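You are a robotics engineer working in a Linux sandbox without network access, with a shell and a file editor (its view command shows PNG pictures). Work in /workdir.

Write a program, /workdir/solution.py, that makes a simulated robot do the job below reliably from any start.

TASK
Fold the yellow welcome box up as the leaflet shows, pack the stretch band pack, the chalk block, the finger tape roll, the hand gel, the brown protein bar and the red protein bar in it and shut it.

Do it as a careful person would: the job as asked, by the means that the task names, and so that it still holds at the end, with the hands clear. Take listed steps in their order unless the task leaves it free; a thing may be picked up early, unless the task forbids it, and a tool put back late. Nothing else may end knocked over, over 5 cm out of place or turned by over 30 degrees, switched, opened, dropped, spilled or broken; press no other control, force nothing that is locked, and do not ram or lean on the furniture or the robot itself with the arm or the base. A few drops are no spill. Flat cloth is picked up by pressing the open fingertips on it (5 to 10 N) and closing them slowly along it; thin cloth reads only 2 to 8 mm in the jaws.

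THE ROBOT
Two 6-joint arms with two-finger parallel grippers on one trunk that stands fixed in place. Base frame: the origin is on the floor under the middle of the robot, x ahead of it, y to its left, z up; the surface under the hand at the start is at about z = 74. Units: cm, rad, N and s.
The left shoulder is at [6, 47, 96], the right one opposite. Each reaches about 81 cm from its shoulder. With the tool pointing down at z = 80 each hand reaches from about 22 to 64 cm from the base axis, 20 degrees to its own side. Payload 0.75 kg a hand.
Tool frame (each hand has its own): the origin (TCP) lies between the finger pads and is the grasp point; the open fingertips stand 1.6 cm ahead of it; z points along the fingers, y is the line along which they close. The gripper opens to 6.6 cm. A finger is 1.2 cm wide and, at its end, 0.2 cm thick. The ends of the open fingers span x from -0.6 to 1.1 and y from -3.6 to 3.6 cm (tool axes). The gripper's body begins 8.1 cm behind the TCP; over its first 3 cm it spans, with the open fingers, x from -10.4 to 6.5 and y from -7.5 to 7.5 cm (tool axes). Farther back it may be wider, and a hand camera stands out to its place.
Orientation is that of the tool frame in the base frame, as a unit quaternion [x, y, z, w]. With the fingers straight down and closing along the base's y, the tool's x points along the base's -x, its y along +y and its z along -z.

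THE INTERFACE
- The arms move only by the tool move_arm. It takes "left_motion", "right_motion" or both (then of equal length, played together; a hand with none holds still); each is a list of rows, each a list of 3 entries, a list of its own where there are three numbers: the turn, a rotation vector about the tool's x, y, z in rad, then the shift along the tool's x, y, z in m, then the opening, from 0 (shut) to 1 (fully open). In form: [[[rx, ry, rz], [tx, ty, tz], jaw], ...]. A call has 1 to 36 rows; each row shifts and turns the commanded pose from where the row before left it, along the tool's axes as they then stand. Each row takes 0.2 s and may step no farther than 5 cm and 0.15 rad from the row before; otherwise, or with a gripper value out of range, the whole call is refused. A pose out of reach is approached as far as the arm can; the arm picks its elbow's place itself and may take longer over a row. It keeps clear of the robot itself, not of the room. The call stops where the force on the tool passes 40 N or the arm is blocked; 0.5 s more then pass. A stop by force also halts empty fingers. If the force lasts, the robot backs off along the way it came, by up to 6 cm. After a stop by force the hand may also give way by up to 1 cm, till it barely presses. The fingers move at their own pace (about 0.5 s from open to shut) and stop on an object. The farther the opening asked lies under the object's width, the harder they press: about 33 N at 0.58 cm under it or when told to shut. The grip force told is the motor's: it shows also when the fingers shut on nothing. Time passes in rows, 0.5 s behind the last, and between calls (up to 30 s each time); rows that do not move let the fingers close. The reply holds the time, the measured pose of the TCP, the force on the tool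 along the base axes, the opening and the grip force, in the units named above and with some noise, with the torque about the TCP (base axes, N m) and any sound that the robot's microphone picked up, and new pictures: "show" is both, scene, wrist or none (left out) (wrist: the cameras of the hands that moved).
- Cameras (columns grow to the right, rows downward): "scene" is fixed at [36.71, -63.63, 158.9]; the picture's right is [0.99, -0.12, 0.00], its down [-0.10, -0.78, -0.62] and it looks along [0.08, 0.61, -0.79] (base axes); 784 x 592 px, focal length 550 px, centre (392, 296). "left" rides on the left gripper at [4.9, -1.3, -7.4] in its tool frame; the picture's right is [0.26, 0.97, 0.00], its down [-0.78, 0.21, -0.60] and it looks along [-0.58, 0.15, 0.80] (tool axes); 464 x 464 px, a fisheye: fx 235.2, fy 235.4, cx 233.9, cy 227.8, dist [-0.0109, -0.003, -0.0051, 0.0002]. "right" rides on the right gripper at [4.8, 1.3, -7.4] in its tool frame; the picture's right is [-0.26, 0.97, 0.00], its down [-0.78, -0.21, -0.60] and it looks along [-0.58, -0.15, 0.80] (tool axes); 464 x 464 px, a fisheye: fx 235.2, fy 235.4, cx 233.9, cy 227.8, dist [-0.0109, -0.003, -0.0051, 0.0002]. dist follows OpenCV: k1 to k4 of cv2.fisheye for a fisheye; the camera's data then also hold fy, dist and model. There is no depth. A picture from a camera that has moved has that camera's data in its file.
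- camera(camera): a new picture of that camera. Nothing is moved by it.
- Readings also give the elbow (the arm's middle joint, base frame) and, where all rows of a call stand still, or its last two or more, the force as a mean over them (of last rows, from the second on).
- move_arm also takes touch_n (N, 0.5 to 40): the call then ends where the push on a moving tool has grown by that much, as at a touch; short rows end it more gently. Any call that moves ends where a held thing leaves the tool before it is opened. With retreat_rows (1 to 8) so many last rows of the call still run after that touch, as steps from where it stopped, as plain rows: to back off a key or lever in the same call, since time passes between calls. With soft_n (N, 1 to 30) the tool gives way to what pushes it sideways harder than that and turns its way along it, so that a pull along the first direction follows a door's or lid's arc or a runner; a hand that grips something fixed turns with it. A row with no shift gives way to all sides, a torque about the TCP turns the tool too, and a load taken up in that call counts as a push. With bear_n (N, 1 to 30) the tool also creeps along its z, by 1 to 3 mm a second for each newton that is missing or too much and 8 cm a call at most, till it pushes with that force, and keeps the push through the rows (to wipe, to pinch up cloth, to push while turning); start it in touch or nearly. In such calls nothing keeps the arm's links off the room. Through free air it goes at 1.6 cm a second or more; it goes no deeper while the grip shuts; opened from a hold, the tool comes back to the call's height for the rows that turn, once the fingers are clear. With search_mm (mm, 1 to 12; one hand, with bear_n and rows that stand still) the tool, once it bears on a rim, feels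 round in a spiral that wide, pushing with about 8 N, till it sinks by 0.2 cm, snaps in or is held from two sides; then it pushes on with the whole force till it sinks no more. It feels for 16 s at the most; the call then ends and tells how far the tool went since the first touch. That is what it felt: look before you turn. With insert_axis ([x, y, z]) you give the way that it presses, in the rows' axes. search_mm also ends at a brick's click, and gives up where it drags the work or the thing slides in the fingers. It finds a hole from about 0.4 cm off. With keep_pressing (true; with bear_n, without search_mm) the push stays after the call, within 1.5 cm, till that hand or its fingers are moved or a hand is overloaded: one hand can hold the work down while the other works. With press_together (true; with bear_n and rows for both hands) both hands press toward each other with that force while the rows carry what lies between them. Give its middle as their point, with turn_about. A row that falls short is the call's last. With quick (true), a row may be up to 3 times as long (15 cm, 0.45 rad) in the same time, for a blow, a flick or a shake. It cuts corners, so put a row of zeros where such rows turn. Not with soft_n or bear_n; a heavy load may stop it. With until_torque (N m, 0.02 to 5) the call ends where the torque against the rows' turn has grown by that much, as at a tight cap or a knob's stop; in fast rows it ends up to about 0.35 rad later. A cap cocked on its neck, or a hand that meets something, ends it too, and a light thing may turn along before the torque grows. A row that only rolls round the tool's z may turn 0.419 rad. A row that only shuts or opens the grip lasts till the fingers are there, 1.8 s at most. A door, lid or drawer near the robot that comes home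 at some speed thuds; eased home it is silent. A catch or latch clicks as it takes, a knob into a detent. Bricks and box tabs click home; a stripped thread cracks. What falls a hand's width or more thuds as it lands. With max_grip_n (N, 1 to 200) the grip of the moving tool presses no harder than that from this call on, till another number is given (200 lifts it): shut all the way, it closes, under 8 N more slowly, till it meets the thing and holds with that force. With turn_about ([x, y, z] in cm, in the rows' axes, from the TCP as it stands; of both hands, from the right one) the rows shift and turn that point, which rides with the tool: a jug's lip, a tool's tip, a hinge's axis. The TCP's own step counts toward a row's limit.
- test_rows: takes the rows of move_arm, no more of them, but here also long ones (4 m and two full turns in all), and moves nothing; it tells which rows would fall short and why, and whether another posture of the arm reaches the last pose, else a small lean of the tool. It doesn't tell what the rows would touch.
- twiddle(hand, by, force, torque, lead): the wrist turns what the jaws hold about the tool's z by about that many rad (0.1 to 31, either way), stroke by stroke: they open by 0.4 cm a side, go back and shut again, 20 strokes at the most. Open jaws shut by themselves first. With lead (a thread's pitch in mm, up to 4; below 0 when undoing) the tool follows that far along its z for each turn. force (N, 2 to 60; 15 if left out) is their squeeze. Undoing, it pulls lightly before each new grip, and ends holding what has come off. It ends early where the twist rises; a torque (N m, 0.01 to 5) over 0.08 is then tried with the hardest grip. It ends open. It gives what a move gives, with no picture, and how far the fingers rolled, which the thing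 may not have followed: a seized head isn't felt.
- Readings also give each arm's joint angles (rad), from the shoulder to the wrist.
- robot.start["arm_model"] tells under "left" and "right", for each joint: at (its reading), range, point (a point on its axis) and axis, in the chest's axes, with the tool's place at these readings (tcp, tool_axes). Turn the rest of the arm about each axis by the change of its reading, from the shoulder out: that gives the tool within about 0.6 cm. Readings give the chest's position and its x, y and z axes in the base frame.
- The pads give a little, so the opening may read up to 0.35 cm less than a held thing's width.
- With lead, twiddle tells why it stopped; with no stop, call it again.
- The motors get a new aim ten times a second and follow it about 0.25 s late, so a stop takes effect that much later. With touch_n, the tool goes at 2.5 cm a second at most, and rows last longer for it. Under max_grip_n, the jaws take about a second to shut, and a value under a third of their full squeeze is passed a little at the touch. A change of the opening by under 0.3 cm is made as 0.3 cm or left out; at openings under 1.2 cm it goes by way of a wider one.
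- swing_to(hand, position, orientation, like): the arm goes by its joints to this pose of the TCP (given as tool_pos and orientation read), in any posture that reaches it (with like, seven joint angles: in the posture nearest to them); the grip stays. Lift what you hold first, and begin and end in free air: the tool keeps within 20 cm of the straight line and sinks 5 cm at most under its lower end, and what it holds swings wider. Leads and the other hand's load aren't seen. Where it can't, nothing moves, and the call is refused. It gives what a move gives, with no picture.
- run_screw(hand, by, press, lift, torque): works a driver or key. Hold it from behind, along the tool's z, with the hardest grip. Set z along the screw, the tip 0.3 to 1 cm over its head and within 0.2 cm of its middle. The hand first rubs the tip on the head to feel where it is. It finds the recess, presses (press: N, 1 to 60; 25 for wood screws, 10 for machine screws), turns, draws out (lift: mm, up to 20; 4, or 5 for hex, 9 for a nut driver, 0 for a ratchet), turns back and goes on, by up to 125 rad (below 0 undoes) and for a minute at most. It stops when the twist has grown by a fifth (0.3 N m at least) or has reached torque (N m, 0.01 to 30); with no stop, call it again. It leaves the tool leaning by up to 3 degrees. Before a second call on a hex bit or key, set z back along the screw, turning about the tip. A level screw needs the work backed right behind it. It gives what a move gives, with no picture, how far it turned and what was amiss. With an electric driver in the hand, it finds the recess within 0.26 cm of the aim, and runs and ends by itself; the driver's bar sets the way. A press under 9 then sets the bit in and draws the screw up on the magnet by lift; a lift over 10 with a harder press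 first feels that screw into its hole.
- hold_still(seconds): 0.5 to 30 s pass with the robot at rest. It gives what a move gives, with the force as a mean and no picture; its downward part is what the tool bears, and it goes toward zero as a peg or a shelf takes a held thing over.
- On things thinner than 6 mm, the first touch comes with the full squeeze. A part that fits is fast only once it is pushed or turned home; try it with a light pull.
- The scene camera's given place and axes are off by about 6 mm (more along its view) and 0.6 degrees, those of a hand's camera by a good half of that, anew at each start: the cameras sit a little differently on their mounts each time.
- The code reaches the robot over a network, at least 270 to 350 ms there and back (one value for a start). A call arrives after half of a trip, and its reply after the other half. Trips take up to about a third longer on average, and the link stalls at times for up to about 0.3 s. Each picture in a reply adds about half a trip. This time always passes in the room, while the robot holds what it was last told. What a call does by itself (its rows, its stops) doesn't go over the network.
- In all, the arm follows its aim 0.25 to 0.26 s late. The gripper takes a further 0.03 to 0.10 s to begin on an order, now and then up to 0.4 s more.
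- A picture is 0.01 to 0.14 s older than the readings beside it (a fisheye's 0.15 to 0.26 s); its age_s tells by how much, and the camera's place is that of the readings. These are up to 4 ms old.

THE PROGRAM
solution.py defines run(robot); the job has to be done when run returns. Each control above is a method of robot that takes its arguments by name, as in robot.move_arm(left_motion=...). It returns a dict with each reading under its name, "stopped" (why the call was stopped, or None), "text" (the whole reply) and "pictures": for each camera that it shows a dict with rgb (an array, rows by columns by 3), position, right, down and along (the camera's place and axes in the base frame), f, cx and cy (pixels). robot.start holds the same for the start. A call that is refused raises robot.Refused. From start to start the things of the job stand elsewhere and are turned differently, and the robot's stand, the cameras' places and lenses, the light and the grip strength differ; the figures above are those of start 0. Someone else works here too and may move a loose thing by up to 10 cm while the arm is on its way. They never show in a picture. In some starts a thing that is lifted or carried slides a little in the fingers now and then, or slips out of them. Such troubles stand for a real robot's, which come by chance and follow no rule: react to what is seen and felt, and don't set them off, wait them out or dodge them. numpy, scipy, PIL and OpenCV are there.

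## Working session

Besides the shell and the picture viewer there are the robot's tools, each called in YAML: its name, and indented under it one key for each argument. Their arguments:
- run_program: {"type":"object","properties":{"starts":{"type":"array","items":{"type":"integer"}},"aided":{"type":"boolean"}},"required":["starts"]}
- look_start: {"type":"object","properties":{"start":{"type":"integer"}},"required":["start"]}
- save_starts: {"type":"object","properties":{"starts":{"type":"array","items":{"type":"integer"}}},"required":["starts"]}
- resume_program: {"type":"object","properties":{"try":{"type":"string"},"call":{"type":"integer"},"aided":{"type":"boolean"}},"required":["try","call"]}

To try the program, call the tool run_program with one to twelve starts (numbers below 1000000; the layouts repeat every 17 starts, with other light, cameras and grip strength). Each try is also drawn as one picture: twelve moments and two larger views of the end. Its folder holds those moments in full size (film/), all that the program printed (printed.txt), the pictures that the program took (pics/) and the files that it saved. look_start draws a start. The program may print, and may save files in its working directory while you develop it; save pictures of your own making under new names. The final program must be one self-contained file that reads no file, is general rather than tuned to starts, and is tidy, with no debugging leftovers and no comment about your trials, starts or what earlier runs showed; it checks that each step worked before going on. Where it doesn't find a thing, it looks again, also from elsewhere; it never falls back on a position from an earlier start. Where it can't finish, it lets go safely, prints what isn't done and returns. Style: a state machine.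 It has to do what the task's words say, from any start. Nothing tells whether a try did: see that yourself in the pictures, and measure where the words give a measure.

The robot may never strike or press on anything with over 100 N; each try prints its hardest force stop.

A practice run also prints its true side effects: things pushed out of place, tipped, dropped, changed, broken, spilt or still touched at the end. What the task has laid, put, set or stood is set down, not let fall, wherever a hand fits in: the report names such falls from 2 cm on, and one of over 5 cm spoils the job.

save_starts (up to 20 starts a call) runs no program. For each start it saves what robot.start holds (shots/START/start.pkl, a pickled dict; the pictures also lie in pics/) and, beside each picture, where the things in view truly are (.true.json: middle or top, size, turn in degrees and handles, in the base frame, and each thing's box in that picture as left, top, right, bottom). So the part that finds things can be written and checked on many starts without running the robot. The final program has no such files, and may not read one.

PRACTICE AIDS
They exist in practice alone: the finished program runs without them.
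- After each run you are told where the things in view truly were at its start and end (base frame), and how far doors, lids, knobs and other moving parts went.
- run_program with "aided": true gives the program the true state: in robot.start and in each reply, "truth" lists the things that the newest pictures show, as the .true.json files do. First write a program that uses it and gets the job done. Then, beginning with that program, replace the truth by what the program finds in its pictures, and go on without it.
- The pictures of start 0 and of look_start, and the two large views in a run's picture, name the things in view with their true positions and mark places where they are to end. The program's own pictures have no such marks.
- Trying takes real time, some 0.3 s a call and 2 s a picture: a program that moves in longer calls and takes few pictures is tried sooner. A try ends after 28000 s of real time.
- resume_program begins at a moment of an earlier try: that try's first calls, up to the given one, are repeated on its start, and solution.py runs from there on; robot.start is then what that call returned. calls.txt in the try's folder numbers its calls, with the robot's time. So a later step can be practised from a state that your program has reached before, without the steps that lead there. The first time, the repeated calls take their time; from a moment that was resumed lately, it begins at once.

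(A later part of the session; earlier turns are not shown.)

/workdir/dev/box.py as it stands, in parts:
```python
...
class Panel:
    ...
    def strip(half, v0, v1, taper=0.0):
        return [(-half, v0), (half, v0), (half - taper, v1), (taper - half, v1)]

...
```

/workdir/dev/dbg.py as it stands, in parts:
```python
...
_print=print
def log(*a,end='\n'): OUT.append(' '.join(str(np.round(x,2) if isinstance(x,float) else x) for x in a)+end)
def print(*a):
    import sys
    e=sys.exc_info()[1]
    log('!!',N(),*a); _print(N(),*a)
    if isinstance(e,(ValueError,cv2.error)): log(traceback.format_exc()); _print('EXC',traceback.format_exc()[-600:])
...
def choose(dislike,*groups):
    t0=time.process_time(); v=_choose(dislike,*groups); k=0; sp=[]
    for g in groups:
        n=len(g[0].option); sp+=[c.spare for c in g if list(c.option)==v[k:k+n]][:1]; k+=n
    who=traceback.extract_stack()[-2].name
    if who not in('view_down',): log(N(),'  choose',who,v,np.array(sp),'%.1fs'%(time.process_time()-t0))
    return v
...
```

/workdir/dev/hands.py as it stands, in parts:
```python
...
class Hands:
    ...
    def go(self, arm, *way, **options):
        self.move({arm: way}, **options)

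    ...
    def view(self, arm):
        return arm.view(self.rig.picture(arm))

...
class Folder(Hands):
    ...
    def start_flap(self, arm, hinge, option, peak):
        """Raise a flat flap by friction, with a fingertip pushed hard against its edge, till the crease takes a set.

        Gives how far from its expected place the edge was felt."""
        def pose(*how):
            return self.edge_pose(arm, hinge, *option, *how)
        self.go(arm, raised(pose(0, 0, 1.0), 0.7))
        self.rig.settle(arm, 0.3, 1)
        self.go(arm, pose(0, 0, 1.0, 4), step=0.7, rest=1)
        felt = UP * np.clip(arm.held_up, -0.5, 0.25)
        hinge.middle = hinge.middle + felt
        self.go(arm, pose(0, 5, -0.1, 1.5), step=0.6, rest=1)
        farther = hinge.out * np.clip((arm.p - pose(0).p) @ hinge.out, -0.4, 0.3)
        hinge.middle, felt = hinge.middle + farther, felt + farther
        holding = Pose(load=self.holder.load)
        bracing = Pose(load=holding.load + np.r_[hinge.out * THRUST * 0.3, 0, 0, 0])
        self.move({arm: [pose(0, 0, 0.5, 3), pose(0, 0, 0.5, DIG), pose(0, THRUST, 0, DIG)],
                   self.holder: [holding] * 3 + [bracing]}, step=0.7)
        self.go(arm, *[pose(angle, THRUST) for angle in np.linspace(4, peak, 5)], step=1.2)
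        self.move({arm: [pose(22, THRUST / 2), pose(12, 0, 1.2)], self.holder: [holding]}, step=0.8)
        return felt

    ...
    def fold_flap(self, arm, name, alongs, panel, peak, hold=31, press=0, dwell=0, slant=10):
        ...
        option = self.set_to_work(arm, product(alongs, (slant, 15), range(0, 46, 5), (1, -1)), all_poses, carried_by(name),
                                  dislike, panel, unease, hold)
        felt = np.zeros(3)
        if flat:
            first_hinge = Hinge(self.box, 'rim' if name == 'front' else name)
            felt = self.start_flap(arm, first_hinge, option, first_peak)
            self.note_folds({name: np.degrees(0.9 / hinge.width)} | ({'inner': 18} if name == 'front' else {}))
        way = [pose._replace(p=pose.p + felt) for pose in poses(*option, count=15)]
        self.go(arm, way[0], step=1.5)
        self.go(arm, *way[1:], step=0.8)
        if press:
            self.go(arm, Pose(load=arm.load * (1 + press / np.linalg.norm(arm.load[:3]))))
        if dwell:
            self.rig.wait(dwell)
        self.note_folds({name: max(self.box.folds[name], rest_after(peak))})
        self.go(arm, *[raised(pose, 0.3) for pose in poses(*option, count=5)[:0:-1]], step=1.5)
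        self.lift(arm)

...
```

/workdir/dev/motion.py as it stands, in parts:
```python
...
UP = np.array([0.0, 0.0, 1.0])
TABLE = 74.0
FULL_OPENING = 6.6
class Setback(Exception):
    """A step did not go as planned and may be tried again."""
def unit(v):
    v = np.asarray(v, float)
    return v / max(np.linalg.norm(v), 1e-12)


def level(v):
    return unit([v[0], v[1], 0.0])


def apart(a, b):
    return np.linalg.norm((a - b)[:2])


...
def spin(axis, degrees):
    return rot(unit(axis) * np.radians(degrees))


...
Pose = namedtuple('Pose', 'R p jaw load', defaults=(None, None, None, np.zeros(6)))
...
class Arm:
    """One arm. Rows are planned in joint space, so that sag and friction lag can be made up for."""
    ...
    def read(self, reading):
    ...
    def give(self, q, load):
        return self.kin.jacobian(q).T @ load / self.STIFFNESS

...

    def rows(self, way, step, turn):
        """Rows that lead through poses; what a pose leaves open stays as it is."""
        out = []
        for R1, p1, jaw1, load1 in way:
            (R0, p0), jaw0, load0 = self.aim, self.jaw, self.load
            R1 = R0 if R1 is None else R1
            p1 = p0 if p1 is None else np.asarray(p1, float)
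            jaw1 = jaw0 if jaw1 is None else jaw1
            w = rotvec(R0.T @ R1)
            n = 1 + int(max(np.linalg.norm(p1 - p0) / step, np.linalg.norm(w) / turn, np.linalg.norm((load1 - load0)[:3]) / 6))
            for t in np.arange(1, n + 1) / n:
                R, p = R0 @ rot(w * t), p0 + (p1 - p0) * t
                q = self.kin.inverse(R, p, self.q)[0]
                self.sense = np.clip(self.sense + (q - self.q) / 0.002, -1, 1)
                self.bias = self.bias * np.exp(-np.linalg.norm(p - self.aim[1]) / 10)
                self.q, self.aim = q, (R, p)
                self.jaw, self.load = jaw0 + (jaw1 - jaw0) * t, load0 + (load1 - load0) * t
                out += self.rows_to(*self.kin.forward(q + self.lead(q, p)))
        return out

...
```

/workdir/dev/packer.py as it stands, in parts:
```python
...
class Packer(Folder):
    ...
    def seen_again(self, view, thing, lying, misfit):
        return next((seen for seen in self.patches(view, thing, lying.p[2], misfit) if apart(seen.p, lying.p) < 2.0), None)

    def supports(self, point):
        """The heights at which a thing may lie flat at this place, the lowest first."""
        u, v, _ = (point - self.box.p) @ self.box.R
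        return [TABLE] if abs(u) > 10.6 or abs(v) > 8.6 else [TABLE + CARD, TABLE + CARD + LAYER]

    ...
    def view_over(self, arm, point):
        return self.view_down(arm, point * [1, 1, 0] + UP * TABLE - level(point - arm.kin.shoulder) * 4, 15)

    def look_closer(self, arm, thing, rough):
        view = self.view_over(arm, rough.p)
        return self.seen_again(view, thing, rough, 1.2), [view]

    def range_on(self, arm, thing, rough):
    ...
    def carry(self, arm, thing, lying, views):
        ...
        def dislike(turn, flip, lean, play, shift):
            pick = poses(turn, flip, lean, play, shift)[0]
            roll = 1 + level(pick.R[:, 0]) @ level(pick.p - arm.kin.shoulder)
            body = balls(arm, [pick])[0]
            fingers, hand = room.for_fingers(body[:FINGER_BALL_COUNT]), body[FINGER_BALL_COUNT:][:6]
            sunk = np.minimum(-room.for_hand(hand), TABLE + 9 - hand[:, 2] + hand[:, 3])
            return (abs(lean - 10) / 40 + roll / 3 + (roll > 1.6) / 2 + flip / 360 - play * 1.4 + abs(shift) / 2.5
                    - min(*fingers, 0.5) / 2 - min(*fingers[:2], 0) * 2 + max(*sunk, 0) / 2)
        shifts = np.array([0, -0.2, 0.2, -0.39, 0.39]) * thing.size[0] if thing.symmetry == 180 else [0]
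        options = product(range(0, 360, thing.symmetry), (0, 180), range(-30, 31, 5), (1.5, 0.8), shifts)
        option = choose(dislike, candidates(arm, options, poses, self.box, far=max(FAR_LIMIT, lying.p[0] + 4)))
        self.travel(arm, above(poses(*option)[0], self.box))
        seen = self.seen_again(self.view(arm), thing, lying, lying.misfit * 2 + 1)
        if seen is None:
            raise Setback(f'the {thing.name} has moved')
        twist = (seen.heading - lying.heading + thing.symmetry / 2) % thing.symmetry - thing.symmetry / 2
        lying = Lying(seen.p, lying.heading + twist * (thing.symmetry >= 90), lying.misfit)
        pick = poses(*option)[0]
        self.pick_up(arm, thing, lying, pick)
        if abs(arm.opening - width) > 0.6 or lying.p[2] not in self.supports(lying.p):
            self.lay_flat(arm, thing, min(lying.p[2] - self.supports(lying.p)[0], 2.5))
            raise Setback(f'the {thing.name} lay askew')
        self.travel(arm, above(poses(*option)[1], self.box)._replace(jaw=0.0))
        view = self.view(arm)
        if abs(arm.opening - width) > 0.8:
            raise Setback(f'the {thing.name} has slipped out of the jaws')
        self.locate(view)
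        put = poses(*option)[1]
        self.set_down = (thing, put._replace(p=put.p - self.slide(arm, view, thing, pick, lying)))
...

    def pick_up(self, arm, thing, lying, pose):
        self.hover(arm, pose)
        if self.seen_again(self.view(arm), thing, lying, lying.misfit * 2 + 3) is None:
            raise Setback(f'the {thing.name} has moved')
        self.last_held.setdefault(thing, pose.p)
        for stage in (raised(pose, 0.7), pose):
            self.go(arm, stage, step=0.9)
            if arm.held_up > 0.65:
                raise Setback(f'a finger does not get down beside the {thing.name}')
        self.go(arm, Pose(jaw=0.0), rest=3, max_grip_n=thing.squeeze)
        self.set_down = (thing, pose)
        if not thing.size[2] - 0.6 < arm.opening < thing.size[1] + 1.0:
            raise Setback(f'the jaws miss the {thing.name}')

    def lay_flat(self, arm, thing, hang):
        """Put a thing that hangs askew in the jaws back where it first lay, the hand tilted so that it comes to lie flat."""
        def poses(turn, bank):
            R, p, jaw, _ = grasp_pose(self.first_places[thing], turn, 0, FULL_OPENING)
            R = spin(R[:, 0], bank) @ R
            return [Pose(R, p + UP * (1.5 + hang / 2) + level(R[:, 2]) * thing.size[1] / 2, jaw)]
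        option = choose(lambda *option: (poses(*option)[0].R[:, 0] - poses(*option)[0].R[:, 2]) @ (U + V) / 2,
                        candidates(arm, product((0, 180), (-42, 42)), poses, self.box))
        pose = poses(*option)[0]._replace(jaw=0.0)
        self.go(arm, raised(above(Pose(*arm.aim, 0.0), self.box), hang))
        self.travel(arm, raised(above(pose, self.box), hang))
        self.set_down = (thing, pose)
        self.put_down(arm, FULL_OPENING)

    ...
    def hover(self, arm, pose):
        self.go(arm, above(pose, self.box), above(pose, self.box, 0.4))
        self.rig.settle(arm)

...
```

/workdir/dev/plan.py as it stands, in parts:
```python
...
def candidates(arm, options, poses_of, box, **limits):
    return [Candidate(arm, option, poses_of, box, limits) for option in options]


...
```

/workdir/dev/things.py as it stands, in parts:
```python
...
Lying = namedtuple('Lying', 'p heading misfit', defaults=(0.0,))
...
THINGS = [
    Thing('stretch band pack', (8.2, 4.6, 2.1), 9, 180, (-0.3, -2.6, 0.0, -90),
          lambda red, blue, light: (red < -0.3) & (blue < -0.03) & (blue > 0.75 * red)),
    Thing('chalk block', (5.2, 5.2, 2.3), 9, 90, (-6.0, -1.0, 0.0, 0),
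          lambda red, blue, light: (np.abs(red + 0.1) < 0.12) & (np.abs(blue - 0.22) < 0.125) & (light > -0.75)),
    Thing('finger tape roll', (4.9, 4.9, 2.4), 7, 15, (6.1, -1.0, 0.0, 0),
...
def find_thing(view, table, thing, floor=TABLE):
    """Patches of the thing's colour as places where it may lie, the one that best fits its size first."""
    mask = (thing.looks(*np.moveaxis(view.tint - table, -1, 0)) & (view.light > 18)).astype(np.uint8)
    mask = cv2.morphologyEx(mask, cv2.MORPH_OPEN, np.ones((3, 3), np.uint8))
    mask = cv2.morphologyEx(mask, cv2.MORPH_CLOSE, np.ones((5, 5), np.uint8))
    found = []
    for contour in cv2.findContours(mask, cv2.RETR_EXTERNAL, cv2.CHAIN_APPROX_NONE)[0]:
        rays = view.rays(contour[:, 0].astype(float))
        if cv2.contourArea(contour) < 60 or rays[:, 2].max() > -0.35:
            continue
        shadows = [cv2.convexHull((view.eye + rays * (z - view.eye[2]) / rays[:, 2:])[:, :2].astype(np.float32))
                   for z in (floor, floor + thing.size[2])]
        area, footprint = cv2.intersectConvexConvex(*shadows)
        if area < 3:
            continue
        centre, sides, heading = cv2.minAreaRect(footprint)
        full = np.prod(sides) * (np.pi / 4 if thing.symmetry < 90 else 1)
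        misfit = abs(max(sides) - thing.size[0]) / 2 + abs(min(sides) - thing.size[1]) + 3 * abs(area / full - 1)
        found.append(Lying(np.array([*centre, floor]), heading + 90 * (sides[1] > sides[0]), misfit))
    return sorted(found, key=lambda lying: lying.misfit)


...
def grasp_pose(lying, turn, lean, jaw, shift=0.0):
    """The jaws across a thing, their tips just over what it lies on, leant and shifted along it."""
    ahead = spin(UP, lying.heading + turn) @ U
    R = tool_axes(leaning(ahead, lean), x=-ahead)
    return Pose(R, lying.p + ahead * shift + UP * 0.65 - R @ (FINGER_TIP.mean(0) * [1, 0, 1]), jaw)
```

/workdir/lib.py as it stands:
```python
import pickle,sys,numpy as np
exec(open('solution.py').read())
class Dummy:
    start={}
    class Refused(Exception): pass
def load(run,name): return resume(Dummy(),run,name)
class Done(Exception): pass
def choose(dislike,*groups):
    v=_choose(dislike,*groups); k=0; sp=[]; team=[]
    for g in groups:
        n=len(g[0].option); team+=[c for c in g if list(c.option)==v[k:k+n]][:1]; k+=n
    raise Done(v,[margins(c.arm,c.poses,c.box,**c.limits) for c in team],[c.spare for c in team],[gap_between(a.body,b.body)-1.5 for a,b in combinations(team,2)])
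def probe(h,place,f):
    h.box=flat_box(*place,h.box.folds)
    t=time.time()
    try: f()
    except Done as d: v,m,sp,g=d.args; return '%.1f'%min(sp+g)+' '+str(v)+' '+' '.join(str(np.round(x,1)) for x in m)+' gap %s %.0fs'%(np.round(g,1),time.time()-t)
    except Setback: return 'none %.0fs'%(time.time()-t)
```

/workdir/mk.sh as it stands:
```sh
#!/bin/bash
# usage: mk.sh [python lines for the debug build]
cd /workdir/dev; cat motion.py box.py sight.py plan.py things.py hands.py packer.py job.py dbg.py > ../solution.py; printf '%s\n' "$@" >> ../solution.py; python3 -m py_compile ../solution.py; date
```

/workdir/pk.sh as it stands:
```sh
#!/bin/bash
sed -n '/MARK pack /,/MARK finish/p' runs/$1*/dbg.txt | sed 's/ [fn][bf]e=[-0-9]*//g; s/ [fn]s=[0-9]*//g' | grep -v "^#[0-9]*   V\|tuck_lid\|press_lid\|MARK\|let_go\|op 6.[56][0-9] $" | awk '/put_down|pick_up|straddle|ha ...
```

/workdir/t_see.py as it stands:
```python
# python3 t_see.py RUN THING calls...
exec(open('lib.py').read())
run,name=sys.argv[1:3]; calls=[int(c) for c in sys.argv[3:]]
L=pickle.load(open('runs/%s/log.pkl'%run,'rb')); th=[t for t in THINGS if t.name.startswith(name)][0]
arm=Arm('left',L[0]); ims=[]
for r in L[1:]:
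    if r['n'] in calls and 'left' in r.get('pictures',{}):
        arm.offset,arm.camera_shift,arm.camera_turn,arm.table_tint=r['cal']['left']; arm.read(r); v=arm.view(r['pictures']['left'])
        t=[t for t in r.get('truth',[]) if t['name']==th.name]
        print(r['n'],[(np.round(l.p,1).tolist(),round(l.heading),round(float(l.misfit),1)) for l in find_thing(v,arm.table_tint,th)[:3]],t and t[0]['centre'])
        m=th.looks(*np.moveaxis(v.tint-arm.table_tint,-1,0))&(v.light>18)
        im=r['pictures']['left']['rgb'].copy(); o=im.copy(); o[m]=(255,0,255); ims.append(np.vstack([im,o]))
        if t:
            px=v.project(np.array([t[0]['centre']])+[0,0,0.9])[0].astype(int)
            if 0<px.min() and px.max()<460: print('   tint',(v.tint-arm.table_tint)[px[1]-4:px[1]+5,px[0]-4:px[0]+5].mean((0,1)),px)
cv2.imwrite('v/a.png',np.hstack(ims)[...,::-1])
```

View /workdir/v/a.png

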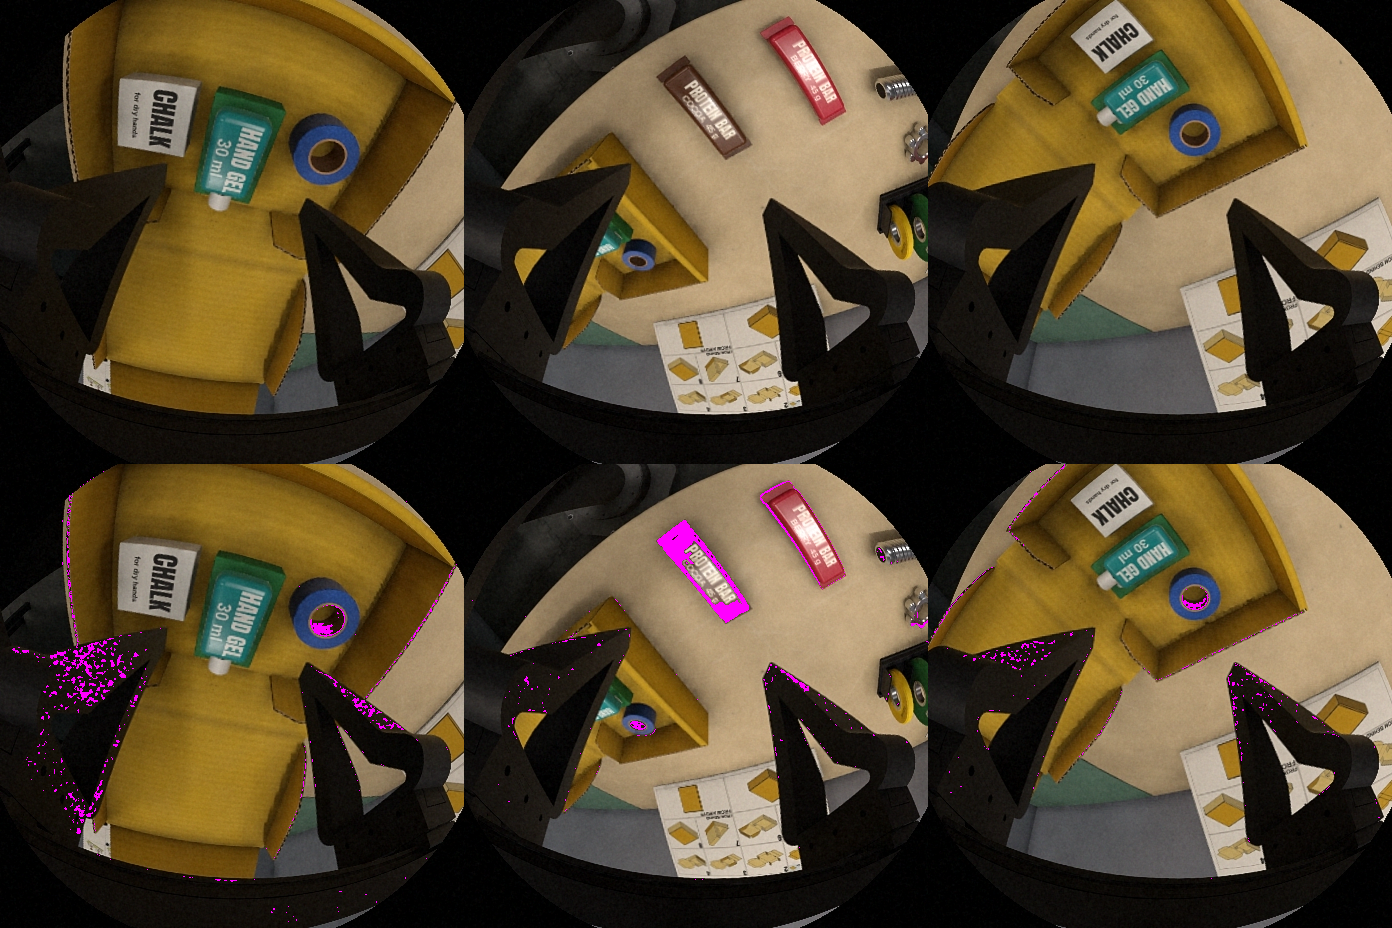

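```bash
cd /workdir && cp dev/things.py dev/things_old3.py && python3 - <<'E'
s=open('dev/things.py').read()
old=s[s.index("    found = []\n    for contour in"):s.index("        shadows = [")]
new='''    patches = [patch for patch in cv2.findContours(mask, cv2.RETR_EXTERNAL, cv2.CHAIN_APPROX_NONE)[0] if cv2.contourArea(patch) > 60]
    halves = [pair for pair in combinations(patches, 2)
              if sum(map(cv2.contourArea, pair)) > 0.4 * cv2.contourArea(cv2.convexHull(np.vstack(pair)))]
    found = []
    for outline in patches + [np.vstack(pair) for pair in halves]:
        rays = view.rays(outline[:, 0].astype(float))
        if rays[:, 2].max() > -0.35:
            continue
'''
s=s.replace(old,new).replace('''the one that best fits its size first."""''','''the one that best fits its size first.

    Print and glare may split a thing's patch, so neighbouring patches are also tried together."""''')
open('dev/things.py','w').write(s)
E
./mk.sh; cat > t_fp.py <<'E'
import glob
exec(open('lib.py').read())
new=find_thing; ns=dict(globals()); exec(open('dev/things_old3.py').read(),ns); old=ns['find_thing']
from collections import Counter
C=Counter()
for d in sorted(sum([glob.glob('runs/'+a+'*') for a in sys.argv[1:]],[])):
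    L=pickle.load(open(d+'/log.pkl','rb')); M=pickle.load(open(d+'/marks.pkl','rb'))
    if 'pack' not in M: continue
    arm=Arm('left',L[0]); T={}
    for r in L[1:]:
        T.update({t['name']:t for t in r.get('truth',[])})
        if r['n']<=M['pack']['call'] or 'left' not in r.get('pictures',{}) or r['left_opening']<3 or r['n']>M.get('shut_lid',{'call':999})['call']: continue
        arm.offset,arm.camera_shift,arm.camera_turn,arm.table_tint=r['cal']['left']; arm.read(r); v=arm.view(r['pictures']['left'])
        for th in THINGS:
            if th.name not in T: continue
            c=np.array(T[th.name]['centre']); fl=c[2]-th.size[2]/2
            res=[]
            for f in (old,new):
                s=f(v,arm.table_tint,th,fl if fl<77.5 else TABLE)
                good=min([l.misfit for l in s if apart(l.p,c)<2]+[9]); bad=min([l.misfit for l in s if apart(l.p,c)>3]+[9]); res.append((good,bad))
            for k,(g,b) in zip('on',res):
                C[th.name[:3],k+' good']+=int(g<1.2); C[th.name[:3],k+' bad']+=int(b<2)
            if res[1][1]<2 and res[1][1]<res[0][1]-0.1: _print(d[5:],r['n'],th.name,np.round(res,1).tolist())
for th in THINGS: _print(th.name,{k[1]:v for k,v in C.items() if k[0]==th.name[:3]})
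E
time python3 t_fp.py 096_ 086_
```

```text
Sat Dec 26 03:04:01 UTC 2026
086_start130 383 chalk block [[1.7, 2.7], [1.7, 1.9]]
086_start131 348 stretch band pack [[9.0, 3.0], [9.0, 1.8]]
086_start133 410 chalk block [[1.6, 2.7], [1.6, 1.9]]
086_start137 319 chalk block [[9.0, 3.0], [9.0, 1.4]]
086_start139 325 chalk block [[9.0, 2.9], [9.0, 1.3]]
086_start140 324 chalk block [[9.0, 2.6], [9.0, 1.6]]
086_start140 333 brown protein bar [[9.0, 4.0], [9.0, 1.3]]
096_start143 334 chalk block [[9.0, 3.0], [9.0, 1.6]]
096_start145 332 chalk block [[9.0, 3.1], [9.0, 1.0]]
096_start145 410 chalk block [[9.0, 9.0], [9.0, 1.9]]
096_start146 320 chalk block [[9.0, 2.7], [9.0, 1.6]]
096_start149 343 chalk block [[9.0, 2.9], [9.0, 1.5]]
096_start151 361 chalk block [[9.0, 3.3], [9.0, 1.9]]
096_start152 350 chalk block [[9.0, 3.1], [9.0, 1.4]]
096_start153 328 chalk block [[9.0, 3.0], [9.0, 1.3]]
096_start154 341 chalk block [[9.0, 2.8], [9.0, 1.4]]
stretch band pack {'o good': 202, 'o bad': 3, 'n good': 202, 'n bad': 4}
chalk block {'o good': 237, 'o bad': 23, 'n good': 239, 'n bad': 37}
finger tape roll {'o good': 268, 'o bad': 0, 'n good': 268, 'n bad': 0}
hand gel {'o good': 296, 'o bad': 0, 'n good': 298, 'n bad': 0}
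brown protein bar {'o good': 132, 'o bad': 4, 'n good': 137, 'n bad': 5}
red protein bar {'o good': 132, 'o bad': 1, 'n good': 134, 'n bad': 1}
real	0m41.521s
user	0m35.404s
sys	0m4.222s
```

```bash
cd /workdir && sed -i 's/if res\[1\]\[1\]<2 and res\[1\]\[1\]<res\[0\]\[1\]-0.1: _print(d\[5:\],r\[.n.\],th.name,np.round(res,1).tolist())/if res[1][1]<1.5: _print(d[14:],r["n"],th.name[:3],[(np.round(l.p[:2]).tolist(),round(float(l.misfit),1)) for l in s if apart(l.p,c)>3][0],end=" | ")/' t_fp.py && python3 t_fp.py 096_ 086_ | head -1
```

```text
133 430 bro ([43.0, -2.0], 1.4) | 137 308 cha ([46.0, 46.0], 1.4) | 137 319 cha ([36.0, -8.0], 1.4) | 139 325 cha ([37.0, -1.0], 1.3) | 140 333 bro ([37.0, 28.0], 1.3) | 144 337 str ([64.0, 53.0], 1.5) | 145 332 cha ([41.0, -2.0], 1.0) | 152 350 cha ([42.0, -8.0], 1.4) | 153 328 cha ([42.0, -1.0], 1.3) | 154 330 cha ([46.0, 46.0], 1.4) | 154 341 cha ([41.0, -9.0], 1.4) | stretch band pack {'o good': 202, 'o bad': 3, 'n good': 202, 'n bad': 4}
```

```bash
cd /workdir && ./pk.sh 096_start152 | sed -n '5,60p' | cut -c1-170
```

```text
#359   choose carry [270, 0, 10, 1.5, 0] [1.29] 0.1s
#377   P chalk  True off [-0.2  0.4  1.3] yaw 90.0 tilt 0
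#381   I finger ([59.6, 30.2, 74.0], 89, 0.4) T ([59.8, 29.1, 75.2], -82.0, 0)
#381   choose carry [225, 0, 15, 1.5, 0] [1.28] 1.1s
!! #389 STOP stopped in row 10 (left hand): the held thing left the tool; the commanded pose is now the measured one
!! #389 pack: an arm was stopped
#403   S finger ([56.2, 25.8, 75.4], 45, 0.2) T ([56.7, 24.8, 76.6], -65.0, 41)
#403   choose carry [0, 0, 20, 1.5, 0] [1.38] 1.1s
#405   I finger None T ([56.7, 24.8, 76.6], -65.0, 41)
!! #405 pack: the finger tape roll has moved
#415   S finger ([56.2, 25.8, 75.4], 45, 0.2) T ([56.7, 24.8, 76.6], -65.0, 41)
#415   choose carry [0, 0, 20, 1.5, 0] [1.38] 1.0s
#417   I finger None T ([56.7, 24.8, 76.6], -65.0, 41)
!! #417 pack: the finger tape roll has moved
#427   S finger ([56.3, 25.8, 75.4], 45, 0.2) T ([56.7, 24.8, 76.6], -65.0, 41)
#427   choose carry [0, 0, 20, 1.5, 0] [1.38] 1.0s
#429   I finger None T ([56.7, 24.8, 76.6], -65.0, 41)
!! #429 pack: the finger tape roll has moved
#439   S finger ([56.2, 25.8, 75.4], 45, 0.2) T ([56.7, 24.8, 76.6], -65.0, 41)
#439   choose carry [0, 0, 20, 1.5, 0] [1.38] 1.0s
#441   I finger None T ([56.7, 24.8, 76.6], -65.0, 41)
!! #441 pack: the finger tape roll has moved
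!! #443 Not done: the finger tape roll is not packed; the hand gel is not packed; the brown protein bar is not packed; the red protein bar is not pack
```

```bash
cd /workdir && python3 t_see.py 096_start152 finger 401 403 405
```

```text
#0 401 [([56.3, 25.9, 74.0], 45, 0.5)] [56.7, 24.8, 76.6]
#0    tint [-0.5   0.75 -0.81] [222  43]
#0 403 [([57.1, 25.5, 74.0], 137, 0.8)] [56.7, 24.8, 76.6]
#0    tint [-0.43  0.7  -0.62] [244 170]
#0 405 [([56.8, 26.2, 74.0], 153, 2.7)] [56.7, 24.8, 76.6]
#0    tint [-0.67  0.82 -0.82] [226 141]
```

View /workdir/v/a.png

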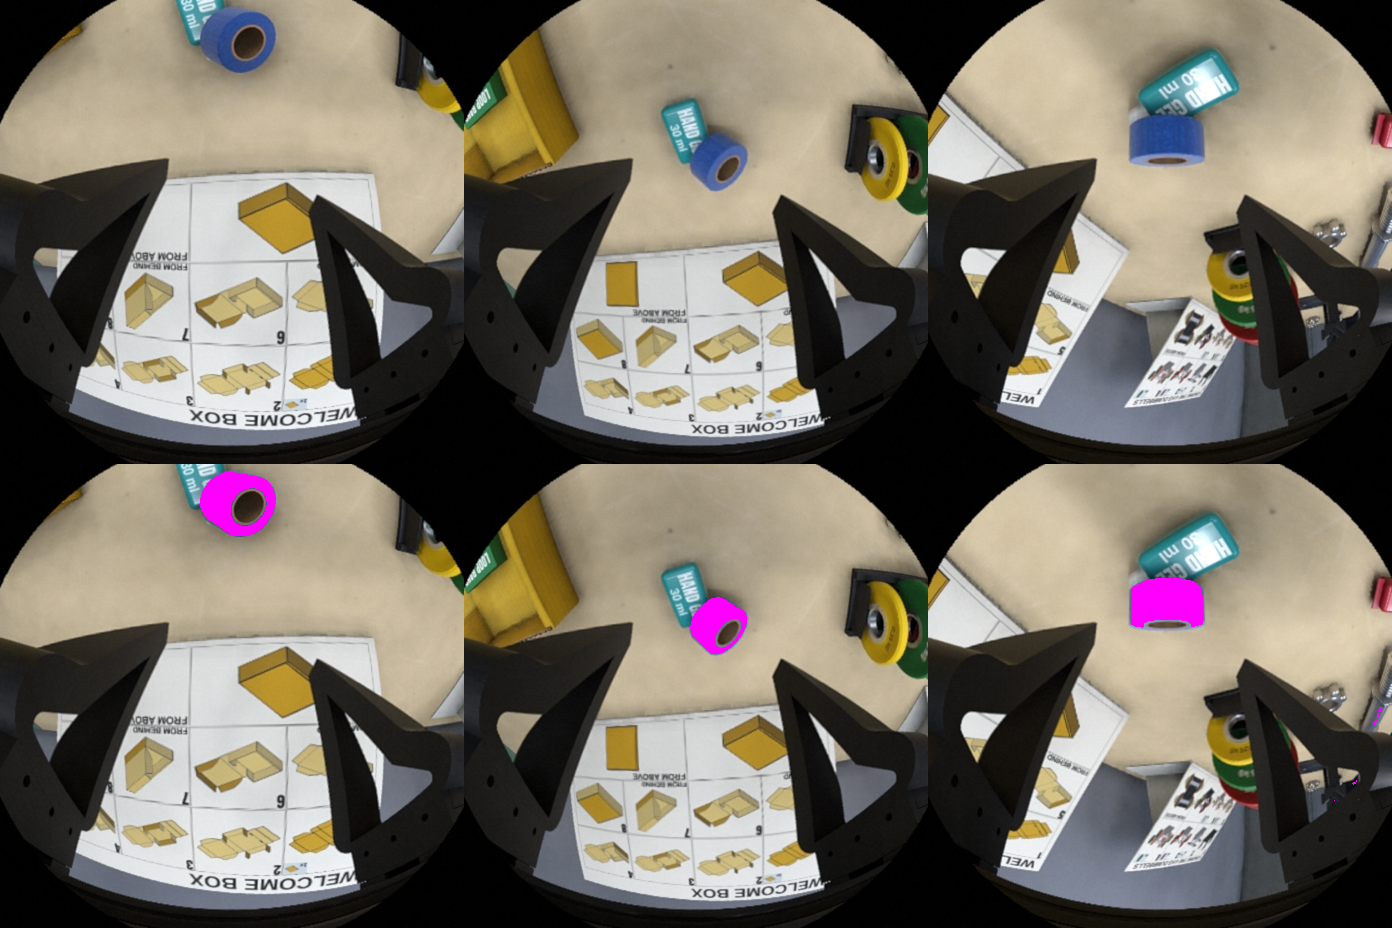

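```bash
cd /workdir && cp dev/packer.py dev/packer_old3.py && python3 - <<'E'
s=open('dev/things.py').read()
s=s.replace("""    halves = [pair for pair in combinations(patches, 2)
              if sum(""","""    halves = [pair for pair in combinations(patches, 2) if thing.symmetry == 180
              and sum(""").replace("Print and glare may split a thing's patch, so neighbouring","Print and glare may split the patch of a long thing, so neighbouring")
open('dev/things.py','w').write(s)
s=open('dev/packer.py').read()
s=s.replace("""        view = self.view_over(arm, rough.p)
        return self.seen_again(view, thing, rough, 1.2), [view]
""","""        for aside in (0, 4, -4):
            view = self.view_over(arm, rough.p + self.box.R[:, 1] * aside)
            lying = self.seen_again(view, thing, rough, 1.2)
            if lying:
                return lying, [view]
        return None, []
""")
s=s.replace("""        seen = self.seen_again(self.view(arm), thing, lying, lying.misfit * 2 + 1)
        if seen is None:
            raise Setback(f'the {thing.name} has moved')
        twist = (seen.heading - lying.heading + thing.symmetry / 2) % thing.symmetry - thing.symmetry / 2
        lying = Lying(seen.p, lying.heading + twist * (thing.symmetry >= 90), lying.misfit)
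        pick = poses(*option)[0]
        self.pick_up(arm, thing, lying, pick)
        if abs(arm.opening - width) > 0.6 or lying.p[2] not in self.supports(lying.p):
""","""        seen = self.still_there(arm, thing, lying)
        if seen.misfit < lying.misfit * 2 + 1:
            twist = (seen.heading - lying.heading + thing.symmetry / 2) % thing.symmetry - thing.symmetry / 2
            lying = Lying(seen.p, lying.heading + twist * (thing.symmetry >= 90), lying.misfit)
        pick = poses(*option)[0]
        self.pick_up(arm, thing, lying, pick)
        if abs(arm.opening - width) > 0.6 or lying.p[2] not in self.supports(lying.p):
""")
s=s.replace("""    def pick_up(self, arm, thing, lying, pose):
        self.hover(arm, pose)
        if self.seen_again(self.view(arm), thing, lying, lying.misfit * 2 + 3) is None:
            raise Setback(f'the {thing.name} has moved')
""","""    def still_there(self, arm, thing, lying):
        seen = self.seen_again(self.view(arm), thing, lying, max(lying.misfit * 2 + 3, 5.0 * (thing in self.last_held)))
        if seen is None:
            raise Setback(f'the {thing.name} has moved')
        return seen

    def pick_up(self, arm, thing, lying, pose):
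        self.hover(arm, pose)
        self.still_there(arm, thing, lying)
""")
s=s.replace('''        """Put a thing that hangs askew in the jaws back where it first lay, the hand tilted so that it comes to lie flat."""
        def poses(turn, bank):
            R, p, jaw, _ = grasp_pose(self.first_places[thing], turn, 0, FULL_OPENING)
            R = spin(R[:, 0], bank) @ R
            return [Pose(R, p + UP * (1.5 + hang / 2) + level(R[:, 2]) * thing.size[1] / 2, jaw)]
        option = choose(lambda *option: (poses(*option)[0].R[:, 0] - poses(*option)[0].R[:, 2]) @ (U + V) / 2,
                        candidates(arm, product((0, 180), (-42, 42)), poses, self.box))
''','''        """Put a thing that hangs askew in the jaws back where it first lay; if it is held on edge, the hand tilts to tip it over."""
        on_edge = arm.opening < thing.size[1] - 0.6

        def poses(turn, bank):
            R, p, jaw, _ = grasp_pose(self.first_places[thing], turn, 0, FULL_OPENING)
            R = spin(R[:, 0], bank) @ R
            return [Pose(R, p + UP * (1.5 * on_edge + hang / 2) + level(R[:, 2]) * thing.size[1] / 2 * on_edge, jaw)]
        option = choose(lambda *option: (poses(*option)[0].R[:, 0] - poses(*option)[0].R[:, 2]) @ (U + V) / 2,
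                        candidates(arm, product((0, 180), (-42, 42) if on_edge else (0,)), poses, self.box))
''')
open('dev/packer.py','w').write(s)
E
grep "MARK pack" runs/096_start152/dbg.txt; ./mk.sh "RESUME=('096_start152','pack3')"
```

```text
== MARK pack #337 t=880
== MARK pack2 #357 t=916
== MARK pack3 #377 t=949
== MARK pack4 #397 t=985
== MARK pack5 #409 t=1010
== MARK pack6 #421 t=1035
== MARK pack7 #433 t=1060
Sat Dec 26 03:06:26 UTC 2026
```

resume_program:
  try: "096_start152"
  call: 377
  aided: true

```text
start 152: the program ran to its end; ended at 1302 s after 181 calls; force stops 1, the hardest at 43 N; side effects: none; picture: runs/107_start152/film.png
truly, at the start (base frame, cm): yellow welcome box middle [44.6, -0.1, 74.1], turned -163.0 degrees; stretch band pack middle [49.7, 33.5, 75.0], turned 4.0 degrees; yellow welcome box inside top [44.6, -0.3, 74.3], turned -163.0 degrees; chalk block middle [45.5, 26.5, 75.1], turned -96.0 degrees; finger tape roll middle [59.8, 29.1, 75.2], turned -82.0 degrees; hand gel middle [54.5, 22.5, 75.0], turned 5.0 degrees; brown protein bar middle [33.7, 23.1, 74.9], turned 20.0 degrees; red protein bar middle [35.0, 31.8, 74.9], turned -14.0 degrees; yellow welcome box right side middle [31.7, -4.0, 74.1], turned to 0.0 degrees (shut 90.0, open 0.0); yellow welcome box right front ear middle [28.5, 6.8, 74.1], turned to -0.0 degrees (shut 90.0, open 0.0); yellow welcome box front wall middle [41.3, 10.8, 74.1], turned to -0.0 degrees (shut 90.0, open 0.0); yellow welcome box wall top middle [40.4, 13.8, 74.1], turned to -0.0 degrees (shut 90.0, open 0.0); yellow welcome box right back ear middle [35.0, -14.7, 74.1], turned to 0.0 degrees (shut 90.0, open 0.0); yellow welcome box inner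 wall middle [39.5, 16.7, 74.1], turned to -0.0 degrees (shut 90.0, open 0.0); yellow welcome box back wall middle [47.9, -11.0, 74.1], turned to -0.0 degrees (shut 90.0, open 0.0); yellow welcome box left side middle [57.4, 3.8, 74.1], turned to 0.0 degrees (shut 90.0, open 0.0)
truly, at the end (base frame, cm): yellow welcome box inside top [40.7, 3.2, 74.3], turned 180.0 degrees; yellow welcome box wall top middle [40.7, 11.7, 79.7], turned to 84.2 degrees (shut 90.0, open 0.0); yellow welcome box front wall middle [40.7, 12.0, 76.9], turned to 89.5 degrees (shut 90.0, open 0.0); star collar middle [45.5, 46.0, 74.9], turned -56.0 degrees; yellow welcome box inner wall middle [40.7, 11.3, 77.0], turned to 95.1 degrees (shut 90.0, open 0.0); dumbbell bar middle [36.5, 52.0, 76.1], turned 89.0 degrees; yellow welcome box lid flap middle [40.7, 10.9, 76.9], turned to 86.2 degrees (shut 90.0, open 0.0); small yellow plate middle [56.5, 40.5, 78.6], turned 0.0 degrees; medium green plate middle [56.5, 44.9, 79.6], turned 0.0 degrees; large red plate middle [56.5, 49.3, 80.3], turned 0.0 degrees; yellow welcome box back wall middle [40.7, -5.4, 76.9], turned to 87.8 degrees (shut 90.0, open 0.0); yellow welcome box lid middle [40.7, 2.6, 79.4], turned to 93.6 degrees (shut 90.0, open 0.0); yellow welcome box right side middle [30.0, 3.4, 76.9], turned to 89.6 degrees (shut 90.0, open 0.0); yellow welcome box right lid wing middle [30.6, 3.0, 77.3], turned to 93.3 degrees (shut 90.0, open 0.0); large red plate middle [56.5, 53.7, 80.3], turned 0.0 degrees; yellow welcome box left side middle [51.4, 3.3, 76.9], turned to 89.6 degrees (shut 90.0, open 0.0)
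truly, parts that move: yellow welcome box right side turns from 90 (shut) to 0 (open) degrees: 0 at the start, 0 to 145.6 on the way, 89.6 at the end; yellow welcome box right front ear turns from 90 (shut) to 0 (open) degrees: -0 at the start, -25.8 to 149.6 on the way, 89.6 at the end; yellow welcome box front wall turns from 90 (shut) to 0 (open) degrees: -0 at the start, -0.1 to 90.4 on the way, 89.5 at the end; yellow welcome box wall top turns from 90 (shut) to 0 (open) degrees: -0 at the start, -0 to 97 on the way, 84.2 at the end; yellow welcome box right back ear turns from 90 (shut) to 0 (open) degrees: 0 at the start, -25.8 to 149.2 on the way, 89.5 at the end; yellow welcome box inner wall turns from 90 (shut) to 0 (open) degrees: -0 at the start, -0 to 110.1 on the way, 95.1 at the end; yellow welcome box back wall turns from 90 (shut) to 0 (open) degrees: -0 at the start, -1.1 to 90.4 on the way, 87.8 at the end; yellow welcome box left side turns from 90 (shut) to 0 (open) degrees: 0 at the start, 0 to 142.8 on the way, 89.6 at the end
#391 STOP stopped in row 10 (left hand): the held thing left the tool; the commanded pose is now the measured one
#391 pack: an arm was stopped
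#422 pack: the finger tape roll lay askew
#449 pack: the finger tape roll lay askew
#558 The box is folded, packed and shut.
```

```bash
cd /workdir && sed -i 's/MARK pack \//MARK pack[0-9]* \//' pk.sh; ./pk.sh 107 | cut -c1-170; for r in 149 152 153; do grep -B7 -A1 "STOP stopped in row.*right hand" runs/096_start$r/dbg.txt | cut -c1-150 | sed 's/ [fn][bf]e=[-0-9]*//g; s/ [fn]s=[0-9]*//g'; done
```

```text
#383   I finger ([59.5, 30.2, 74.0], 43, 0.2) T ([59.8, 29.1, 75.2], -82.0, 0)
#383   choose carry [270, 0, 15, 1.5, 0] [1.28] 1.1s
!! #391 STOP stopped in row 10 (left hand): the held thing left the tool; the commanded pose is now the measured one
!! #391 pack: an arm was stopped
#405   S finger ([56.1, 28.3, 75.4], 165, 3.1) T ([56.4, 27.2, 76.5], -16.0, 90)
#405   choose carry [120, 0, 20, 1.5, 0] [1.38] 1.1s
#407   I finger ([55.9, 28.0, 75.4], 154, 2.1) T ([56.4, 27.2, 76.5], -16.0, 90)
#414   choose lay_flat [0, 0] [1.86] 0.0s
#415 lay_flat l d [0.32 0.09 0.2 ] F [ 6. -2. -3.] op 5.51 
!! #422 pack: the finger tape roll lay askew
#432   S finger ([59.5, 30.6, 75.6], 109, 2.2) T ([59.7, 29.4, 76.5], 104.0, 90)
#432   choose carry [210, 0, 20, 1.5, 0] [1.38] 1.0s
#434   I finger ([59.5, 30.7, 75.6], 114, 2.5) T ([59.7, 29.4, 76.5], 104.0, 90)
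#441   choose lay_flat [0, 42] [2.35] 0.0s
#442 lay_flat l d [ 0.13  0.11 -0.1 ] F [ 8. -2. -2.] op 2.18 
!! #449 pack: the finger tape roll lay askew
#459   S finger ([60.7, 29.7, 74.0], 139, 0.2) T ([60.6, 28.6, 75.2], 141.0, 0)
#459   choose carry [225, 0, 20, 1.5, 0] [1.38] 1.1s
#461   I finger ([60.4, 29.7, 74.0], 54, 0.3) T ([60.6, 28.6, 75.2], 141.0, 0)
#476   P finger True off [-0.2  0.   1.4] yaw 135.0 tilt 0
#480   I hand g ([53.5, 23.5, 74.0], 7, 0.2) T ([54.6, 22.5, 75.0], 6.0, 0)
#480   choose carry [0, 0, 10, 1.5, np.float64(0.0)] [3.02] 0.5s
#498   P hand g True off [-0.1 -0.4  3.3] yaw 90.0 tilt 0
#500   I brown  ([33.2, 23.7, 74.0], 21, 0.5) T ([33.7, 23.1, 74.9], 20.0, 0)
#500   choose carry [0, 0, 10, 1.5, np.float64(0.0)] [0.8] 0.5s
#516   P brown  True off [ 0.3 -0.7  3.4] yaw 89.0 tilt 0
#518   I red pr ([34.3, 32.5, 74.0], 167, 0.4) T ([35.0, 31.8, 74.9], -14.0, 0)
#518   choose carry [180, 0, 10, 1.5, np.float64(0.0)] [0.32] 0.5s
#536   P red pr True off [ 0.1 -0.8  3.5] yaw 90.0 tilt 0
#263 start_flap r d [-0.52 -0.22 -0.65] F [-4. -9.  9.] op 6.60 
#265 start_flap r d [-0.01 -0.12  0.06] F [ -7. -10.  19.] op 6.60 
#266 start_flap r d [-0.14  0.06 -0.  ] F [-11.  -4.   8.] op 6.60 
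#267 start_flap r d [-0.11  0.02  0.01] F [-18.  -6.  20.] op 6.61 l d [-0.11  0.05  0.05] F [ 12. -11.  22.] op 0.00 
#268 start_flap r d [-0.16 -0.2  -0.56] F [-19.  -2.   5.] op 6.60 
#269 start_flap r d [-0.27 -0.02 -0.28] F [ 4.  2. -3.] op 6.60 l d [0.1  0.32 0.06] F [ 2. -2. 24.] op 0.00 
#270 fold_flap r d [-0.56 -0.19 -0.05] F [-10. -16.  26.] op 6.60 
!! #271 STOP stopped in row 4 (right hand): the force on the tool passed its limit at 40 N (the readings are from after the stop); the commande
#271 fold_flap r d [0. 0. 0.] F [1. 0. 1.] op 6.60 
#269   choose set_to_work [1.8, 10, 35, 1, 39, 34, -60, 0] [1.58 1.36] 7.4s
#272 set_to_work l d [-0.12 -0.24  0.21] F [ 6. -8. 20.] op 0.00 
#273 set_to_work l d [-0.12 -0.24  0.19] F [ 11. -15.  24.] op 0.00 
#274   V [43.24  7.51] 3.1 q 0.96 {} T 43.2 6.6 2/0 fw=103 tuck=68
#275 start_flap r d [-0.09 -0.11 -0.25] F [-2. -3.  3.] op 6.59 
#276 start_flap r d [0.08 0.01 0.28] F [ -8. -17.  28.] op 6.59 
#277 start_flap r d [-0.19  0.34  0.03] F [-13.  -6.  13.] op 6.59 
!! #278 STOP stopped in row 5 (right hand): the force on the tool passed its limit at 43 N (the readings are from after the stop); the commande
#278 start_flap r d [0. 0. 0.] F [ 0. -2.  3.] op 6.59 l d [0. 0. 0.] F [-2.  2.  2.] op 0.00 
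#250 start_flap r d [-0.19 -0.29 -0.5 ] F [-3. -3.  3.] op 6.55 
#252 start_flap r d [0.09 0.07 0.06] F [-3. -6. 12.] op 6.53 
#253 start_flap r d [-0.05  0.09 -0.01] F [-12.  -6.   8.] op 6.60 
#254 start_flap r d [-0.14  0.   -0.03] F [-20.  -8.  24.] op 6.60 l d [-0.13  0.15  0.14] F [ 7. -4. 26.] op 0.00 
#255 start_flap r d [-0.4 -0.  -0.7] F [-20.  -3.   5.] op 6.60 
#256 start_flap r d [-0.09 -0.11 -0.33] F [ 3.  3. -5.] op 6.55 l d [0.05 0.32 0.14] F [-1.  2. 29.] op 0.00 
#257 fold_flap r d [-0.34 -0.18 -0.06] F [ -9. -14.  24.] op 6.60 
!! #258 STOP stopped in row 3 (right hand): the force on the tool passed its limit at 41 N (the readings are from after the stop); the commande
#258 fold_flap r d [0. 0. 0.] F [ 2.  2. -0.] op 6.55 
```

```bash
cd /workdir && python3 - <<'E'
s=open('dev/packer.py').read()
s=s.replace("""            return (abs(lean - 10) / 40 + roll / 3 + (roll > 1.6) / 2 + flip / 360 - play * 1.4 + abs(shift) / 2.5
""","""            lengthwise = abs(np.sin(np.radians(turn))) * (lying.misfit > 1.5)
            return (abs(lean - 10) / 40 + roll / 3 + (roll > 1.6) / 2 + flip / 360 - play * 1.4 + abs(shift) / 2.5 + 2 * lengthwise
""")
open('dev/packer.py','w').write(s)
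s=open('dev/motion.py').read()
s=s.replace('''    def rows(self, way, step, turn):''','''    def relieve(self, most):
        """From the next row on, press with no more than so many newtons where the tool now touches."""
        excess = max(np.linalg.norm(self.force) - most, 0)
        self.bias += self.give(self.q, np.r_[unit(self.force) * excess, 0, 0, 0])

    def rows(self, way, step, turn):''')
open('dev/motion.py','w').write(s)
s=open('dev/hands.py').read()
s=s.replace("""        felt = UP * np.clip(arm.held_up, -0.5, 0.25)
""","""        arm.relieve(17)
        felt = UP * np.clip(arm.held_up, -0.5, 0.25)
""")
s=s.replace("""        self.go(arm, way[0], step=1.5)
        self.go(arm, *way[1:], step=0.8)
""","""        self.go(arm, way[0], step=1.5)
        arm.relieve(17)
        self.go(arm, *way[1:], step=0.8)
""")
open('dev/hands.py','w').write(s)
E
python3 - <<'E'
import glob,re,numpy as np
# force at first touch and at the sweep's first pose, per flap
rows={}
for d in sorted(glob.glob('/workdir/runs/096_*')):
    mark='';k=0;first=True
    for l in open(d+'/dbg.txt'):
        if 'MARK' in l: mark=l.split()[2]
        if 'choose set_to_work' in l: seq=[]; lean=l.split('[')[1].split(',')[2]
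        m=re.match(r'#\d+ (start_flap|fold_flap) (\w) d \[[^]]*\] F \[([^]]*)\]',l)
        if m:
            seq.append((m[1],round(np.linalg.norm([float(x) for x in m[3].split()]))))
            if m[1]=='fold_flap' and sum(s[0]=='fold_flap' for s in seq)==1 and len(seq)>5: rows.setdefault(mark,[]).append('%s:%d/%d/%d'%(lean.strip(),seq[1][1],seq[3][1],seq[-1][1]))
for k,v in rows.items(): print(k,' '.join(v))
E
grep "MARK crease_lid" runs/096_start149/dbg.txt runs/096_start153/dbg.txt
```

```text
crease_sides 25:6/25/11 20:7/26/14 25:9/26/14 25:10/26/10 25:7/27/11 25:13/24/12 25:13/27/10 25:12/26/12 20:12/29/9 25:16/22/12 25:13/26/10 25:15/27/9
crease_sides2 15:7/23/14 20:10/24/10 25:16/28/11 25:7/23/13 25:12/27/13 25:11/31/15 30:11/26/10 25:10/27/16 25:15/23/12 15:8/34/9 20:9/25/7 15:11/26/11
raise_front 0:11/23/16 0:14/24/9 0:14/21/11 0:9/29/15 0:16/29/13 0:7/25/6 0:13/29/15 0:7/24/12 0:11/27/16 0:14/29/10 0:10/28/12 0:11/23/14
crease_lid_flaps 0:12/24/9 0:3/19/10 0:14/20/13 0:13/18/3 0:15/21/3 0:14/21/17 0:11/23/8 0:5/24/2 0:26/27/20 0:14/24/20 0:15/22/14
crease_lid_flaps2 30:16/21/8 30:8/29/8 20:15/26/11 20:11/25/9 20:11/28/11 20:16/28/17 20:11/28/13 30:8/28/11 20:23/28/17 20:13/24/17 30:8/27/8
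crease_lid_flaps3 35:15/29/10 35:15/31/11 35:14/28/13 35:20/31/7 35:25/29/19 35:23/28/32 35:20/29/19 35:18/26/16 35:14/32/29 35:18/29/12
crease_lid_flaps4 35:18/26/12 35:22/22/18 20:10/28/8
runs/096_start149/dbg.txt:== MARK crease_lid_flaps #192 t=525
runs/096_start149/dbg.txt:== MARK crease_lid_flaps2 #223 t=590
runs/096_start149/dbg.txt:== MARK crease_lid_flaps3 #243 t=644
runs/096_start149/dbg.txt:== MARK crease_lid_flaps4 #278 t=722
runs/096_start149/dbg.txt:== MARK crease_lid_flaps5 #298 t=785
runs/096_start153/dbg.txt:== MARK crease_lid_flaps #180 t=499
runs/096_start153/dbg.txt:== MARK crease_lid_flaps2 #211 t=565
runs/096_start153/dbg.txt:== MARK crease_lid_flaps3 #231 t=618
runs/096_start153/dbg.txt:== MARK crease_lid_flaps4 #265 t=693
runs/096_start153/dbg.txt:== MARK crease_lid_flaps5 #283 t=748
```

```bash
cd /workdir && ./mk.sh "RESUME=('096_start149','crease_lid_flaps3')" "STOP_AT='raise_back'"
```

```text
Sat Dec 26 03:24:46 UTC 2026
```

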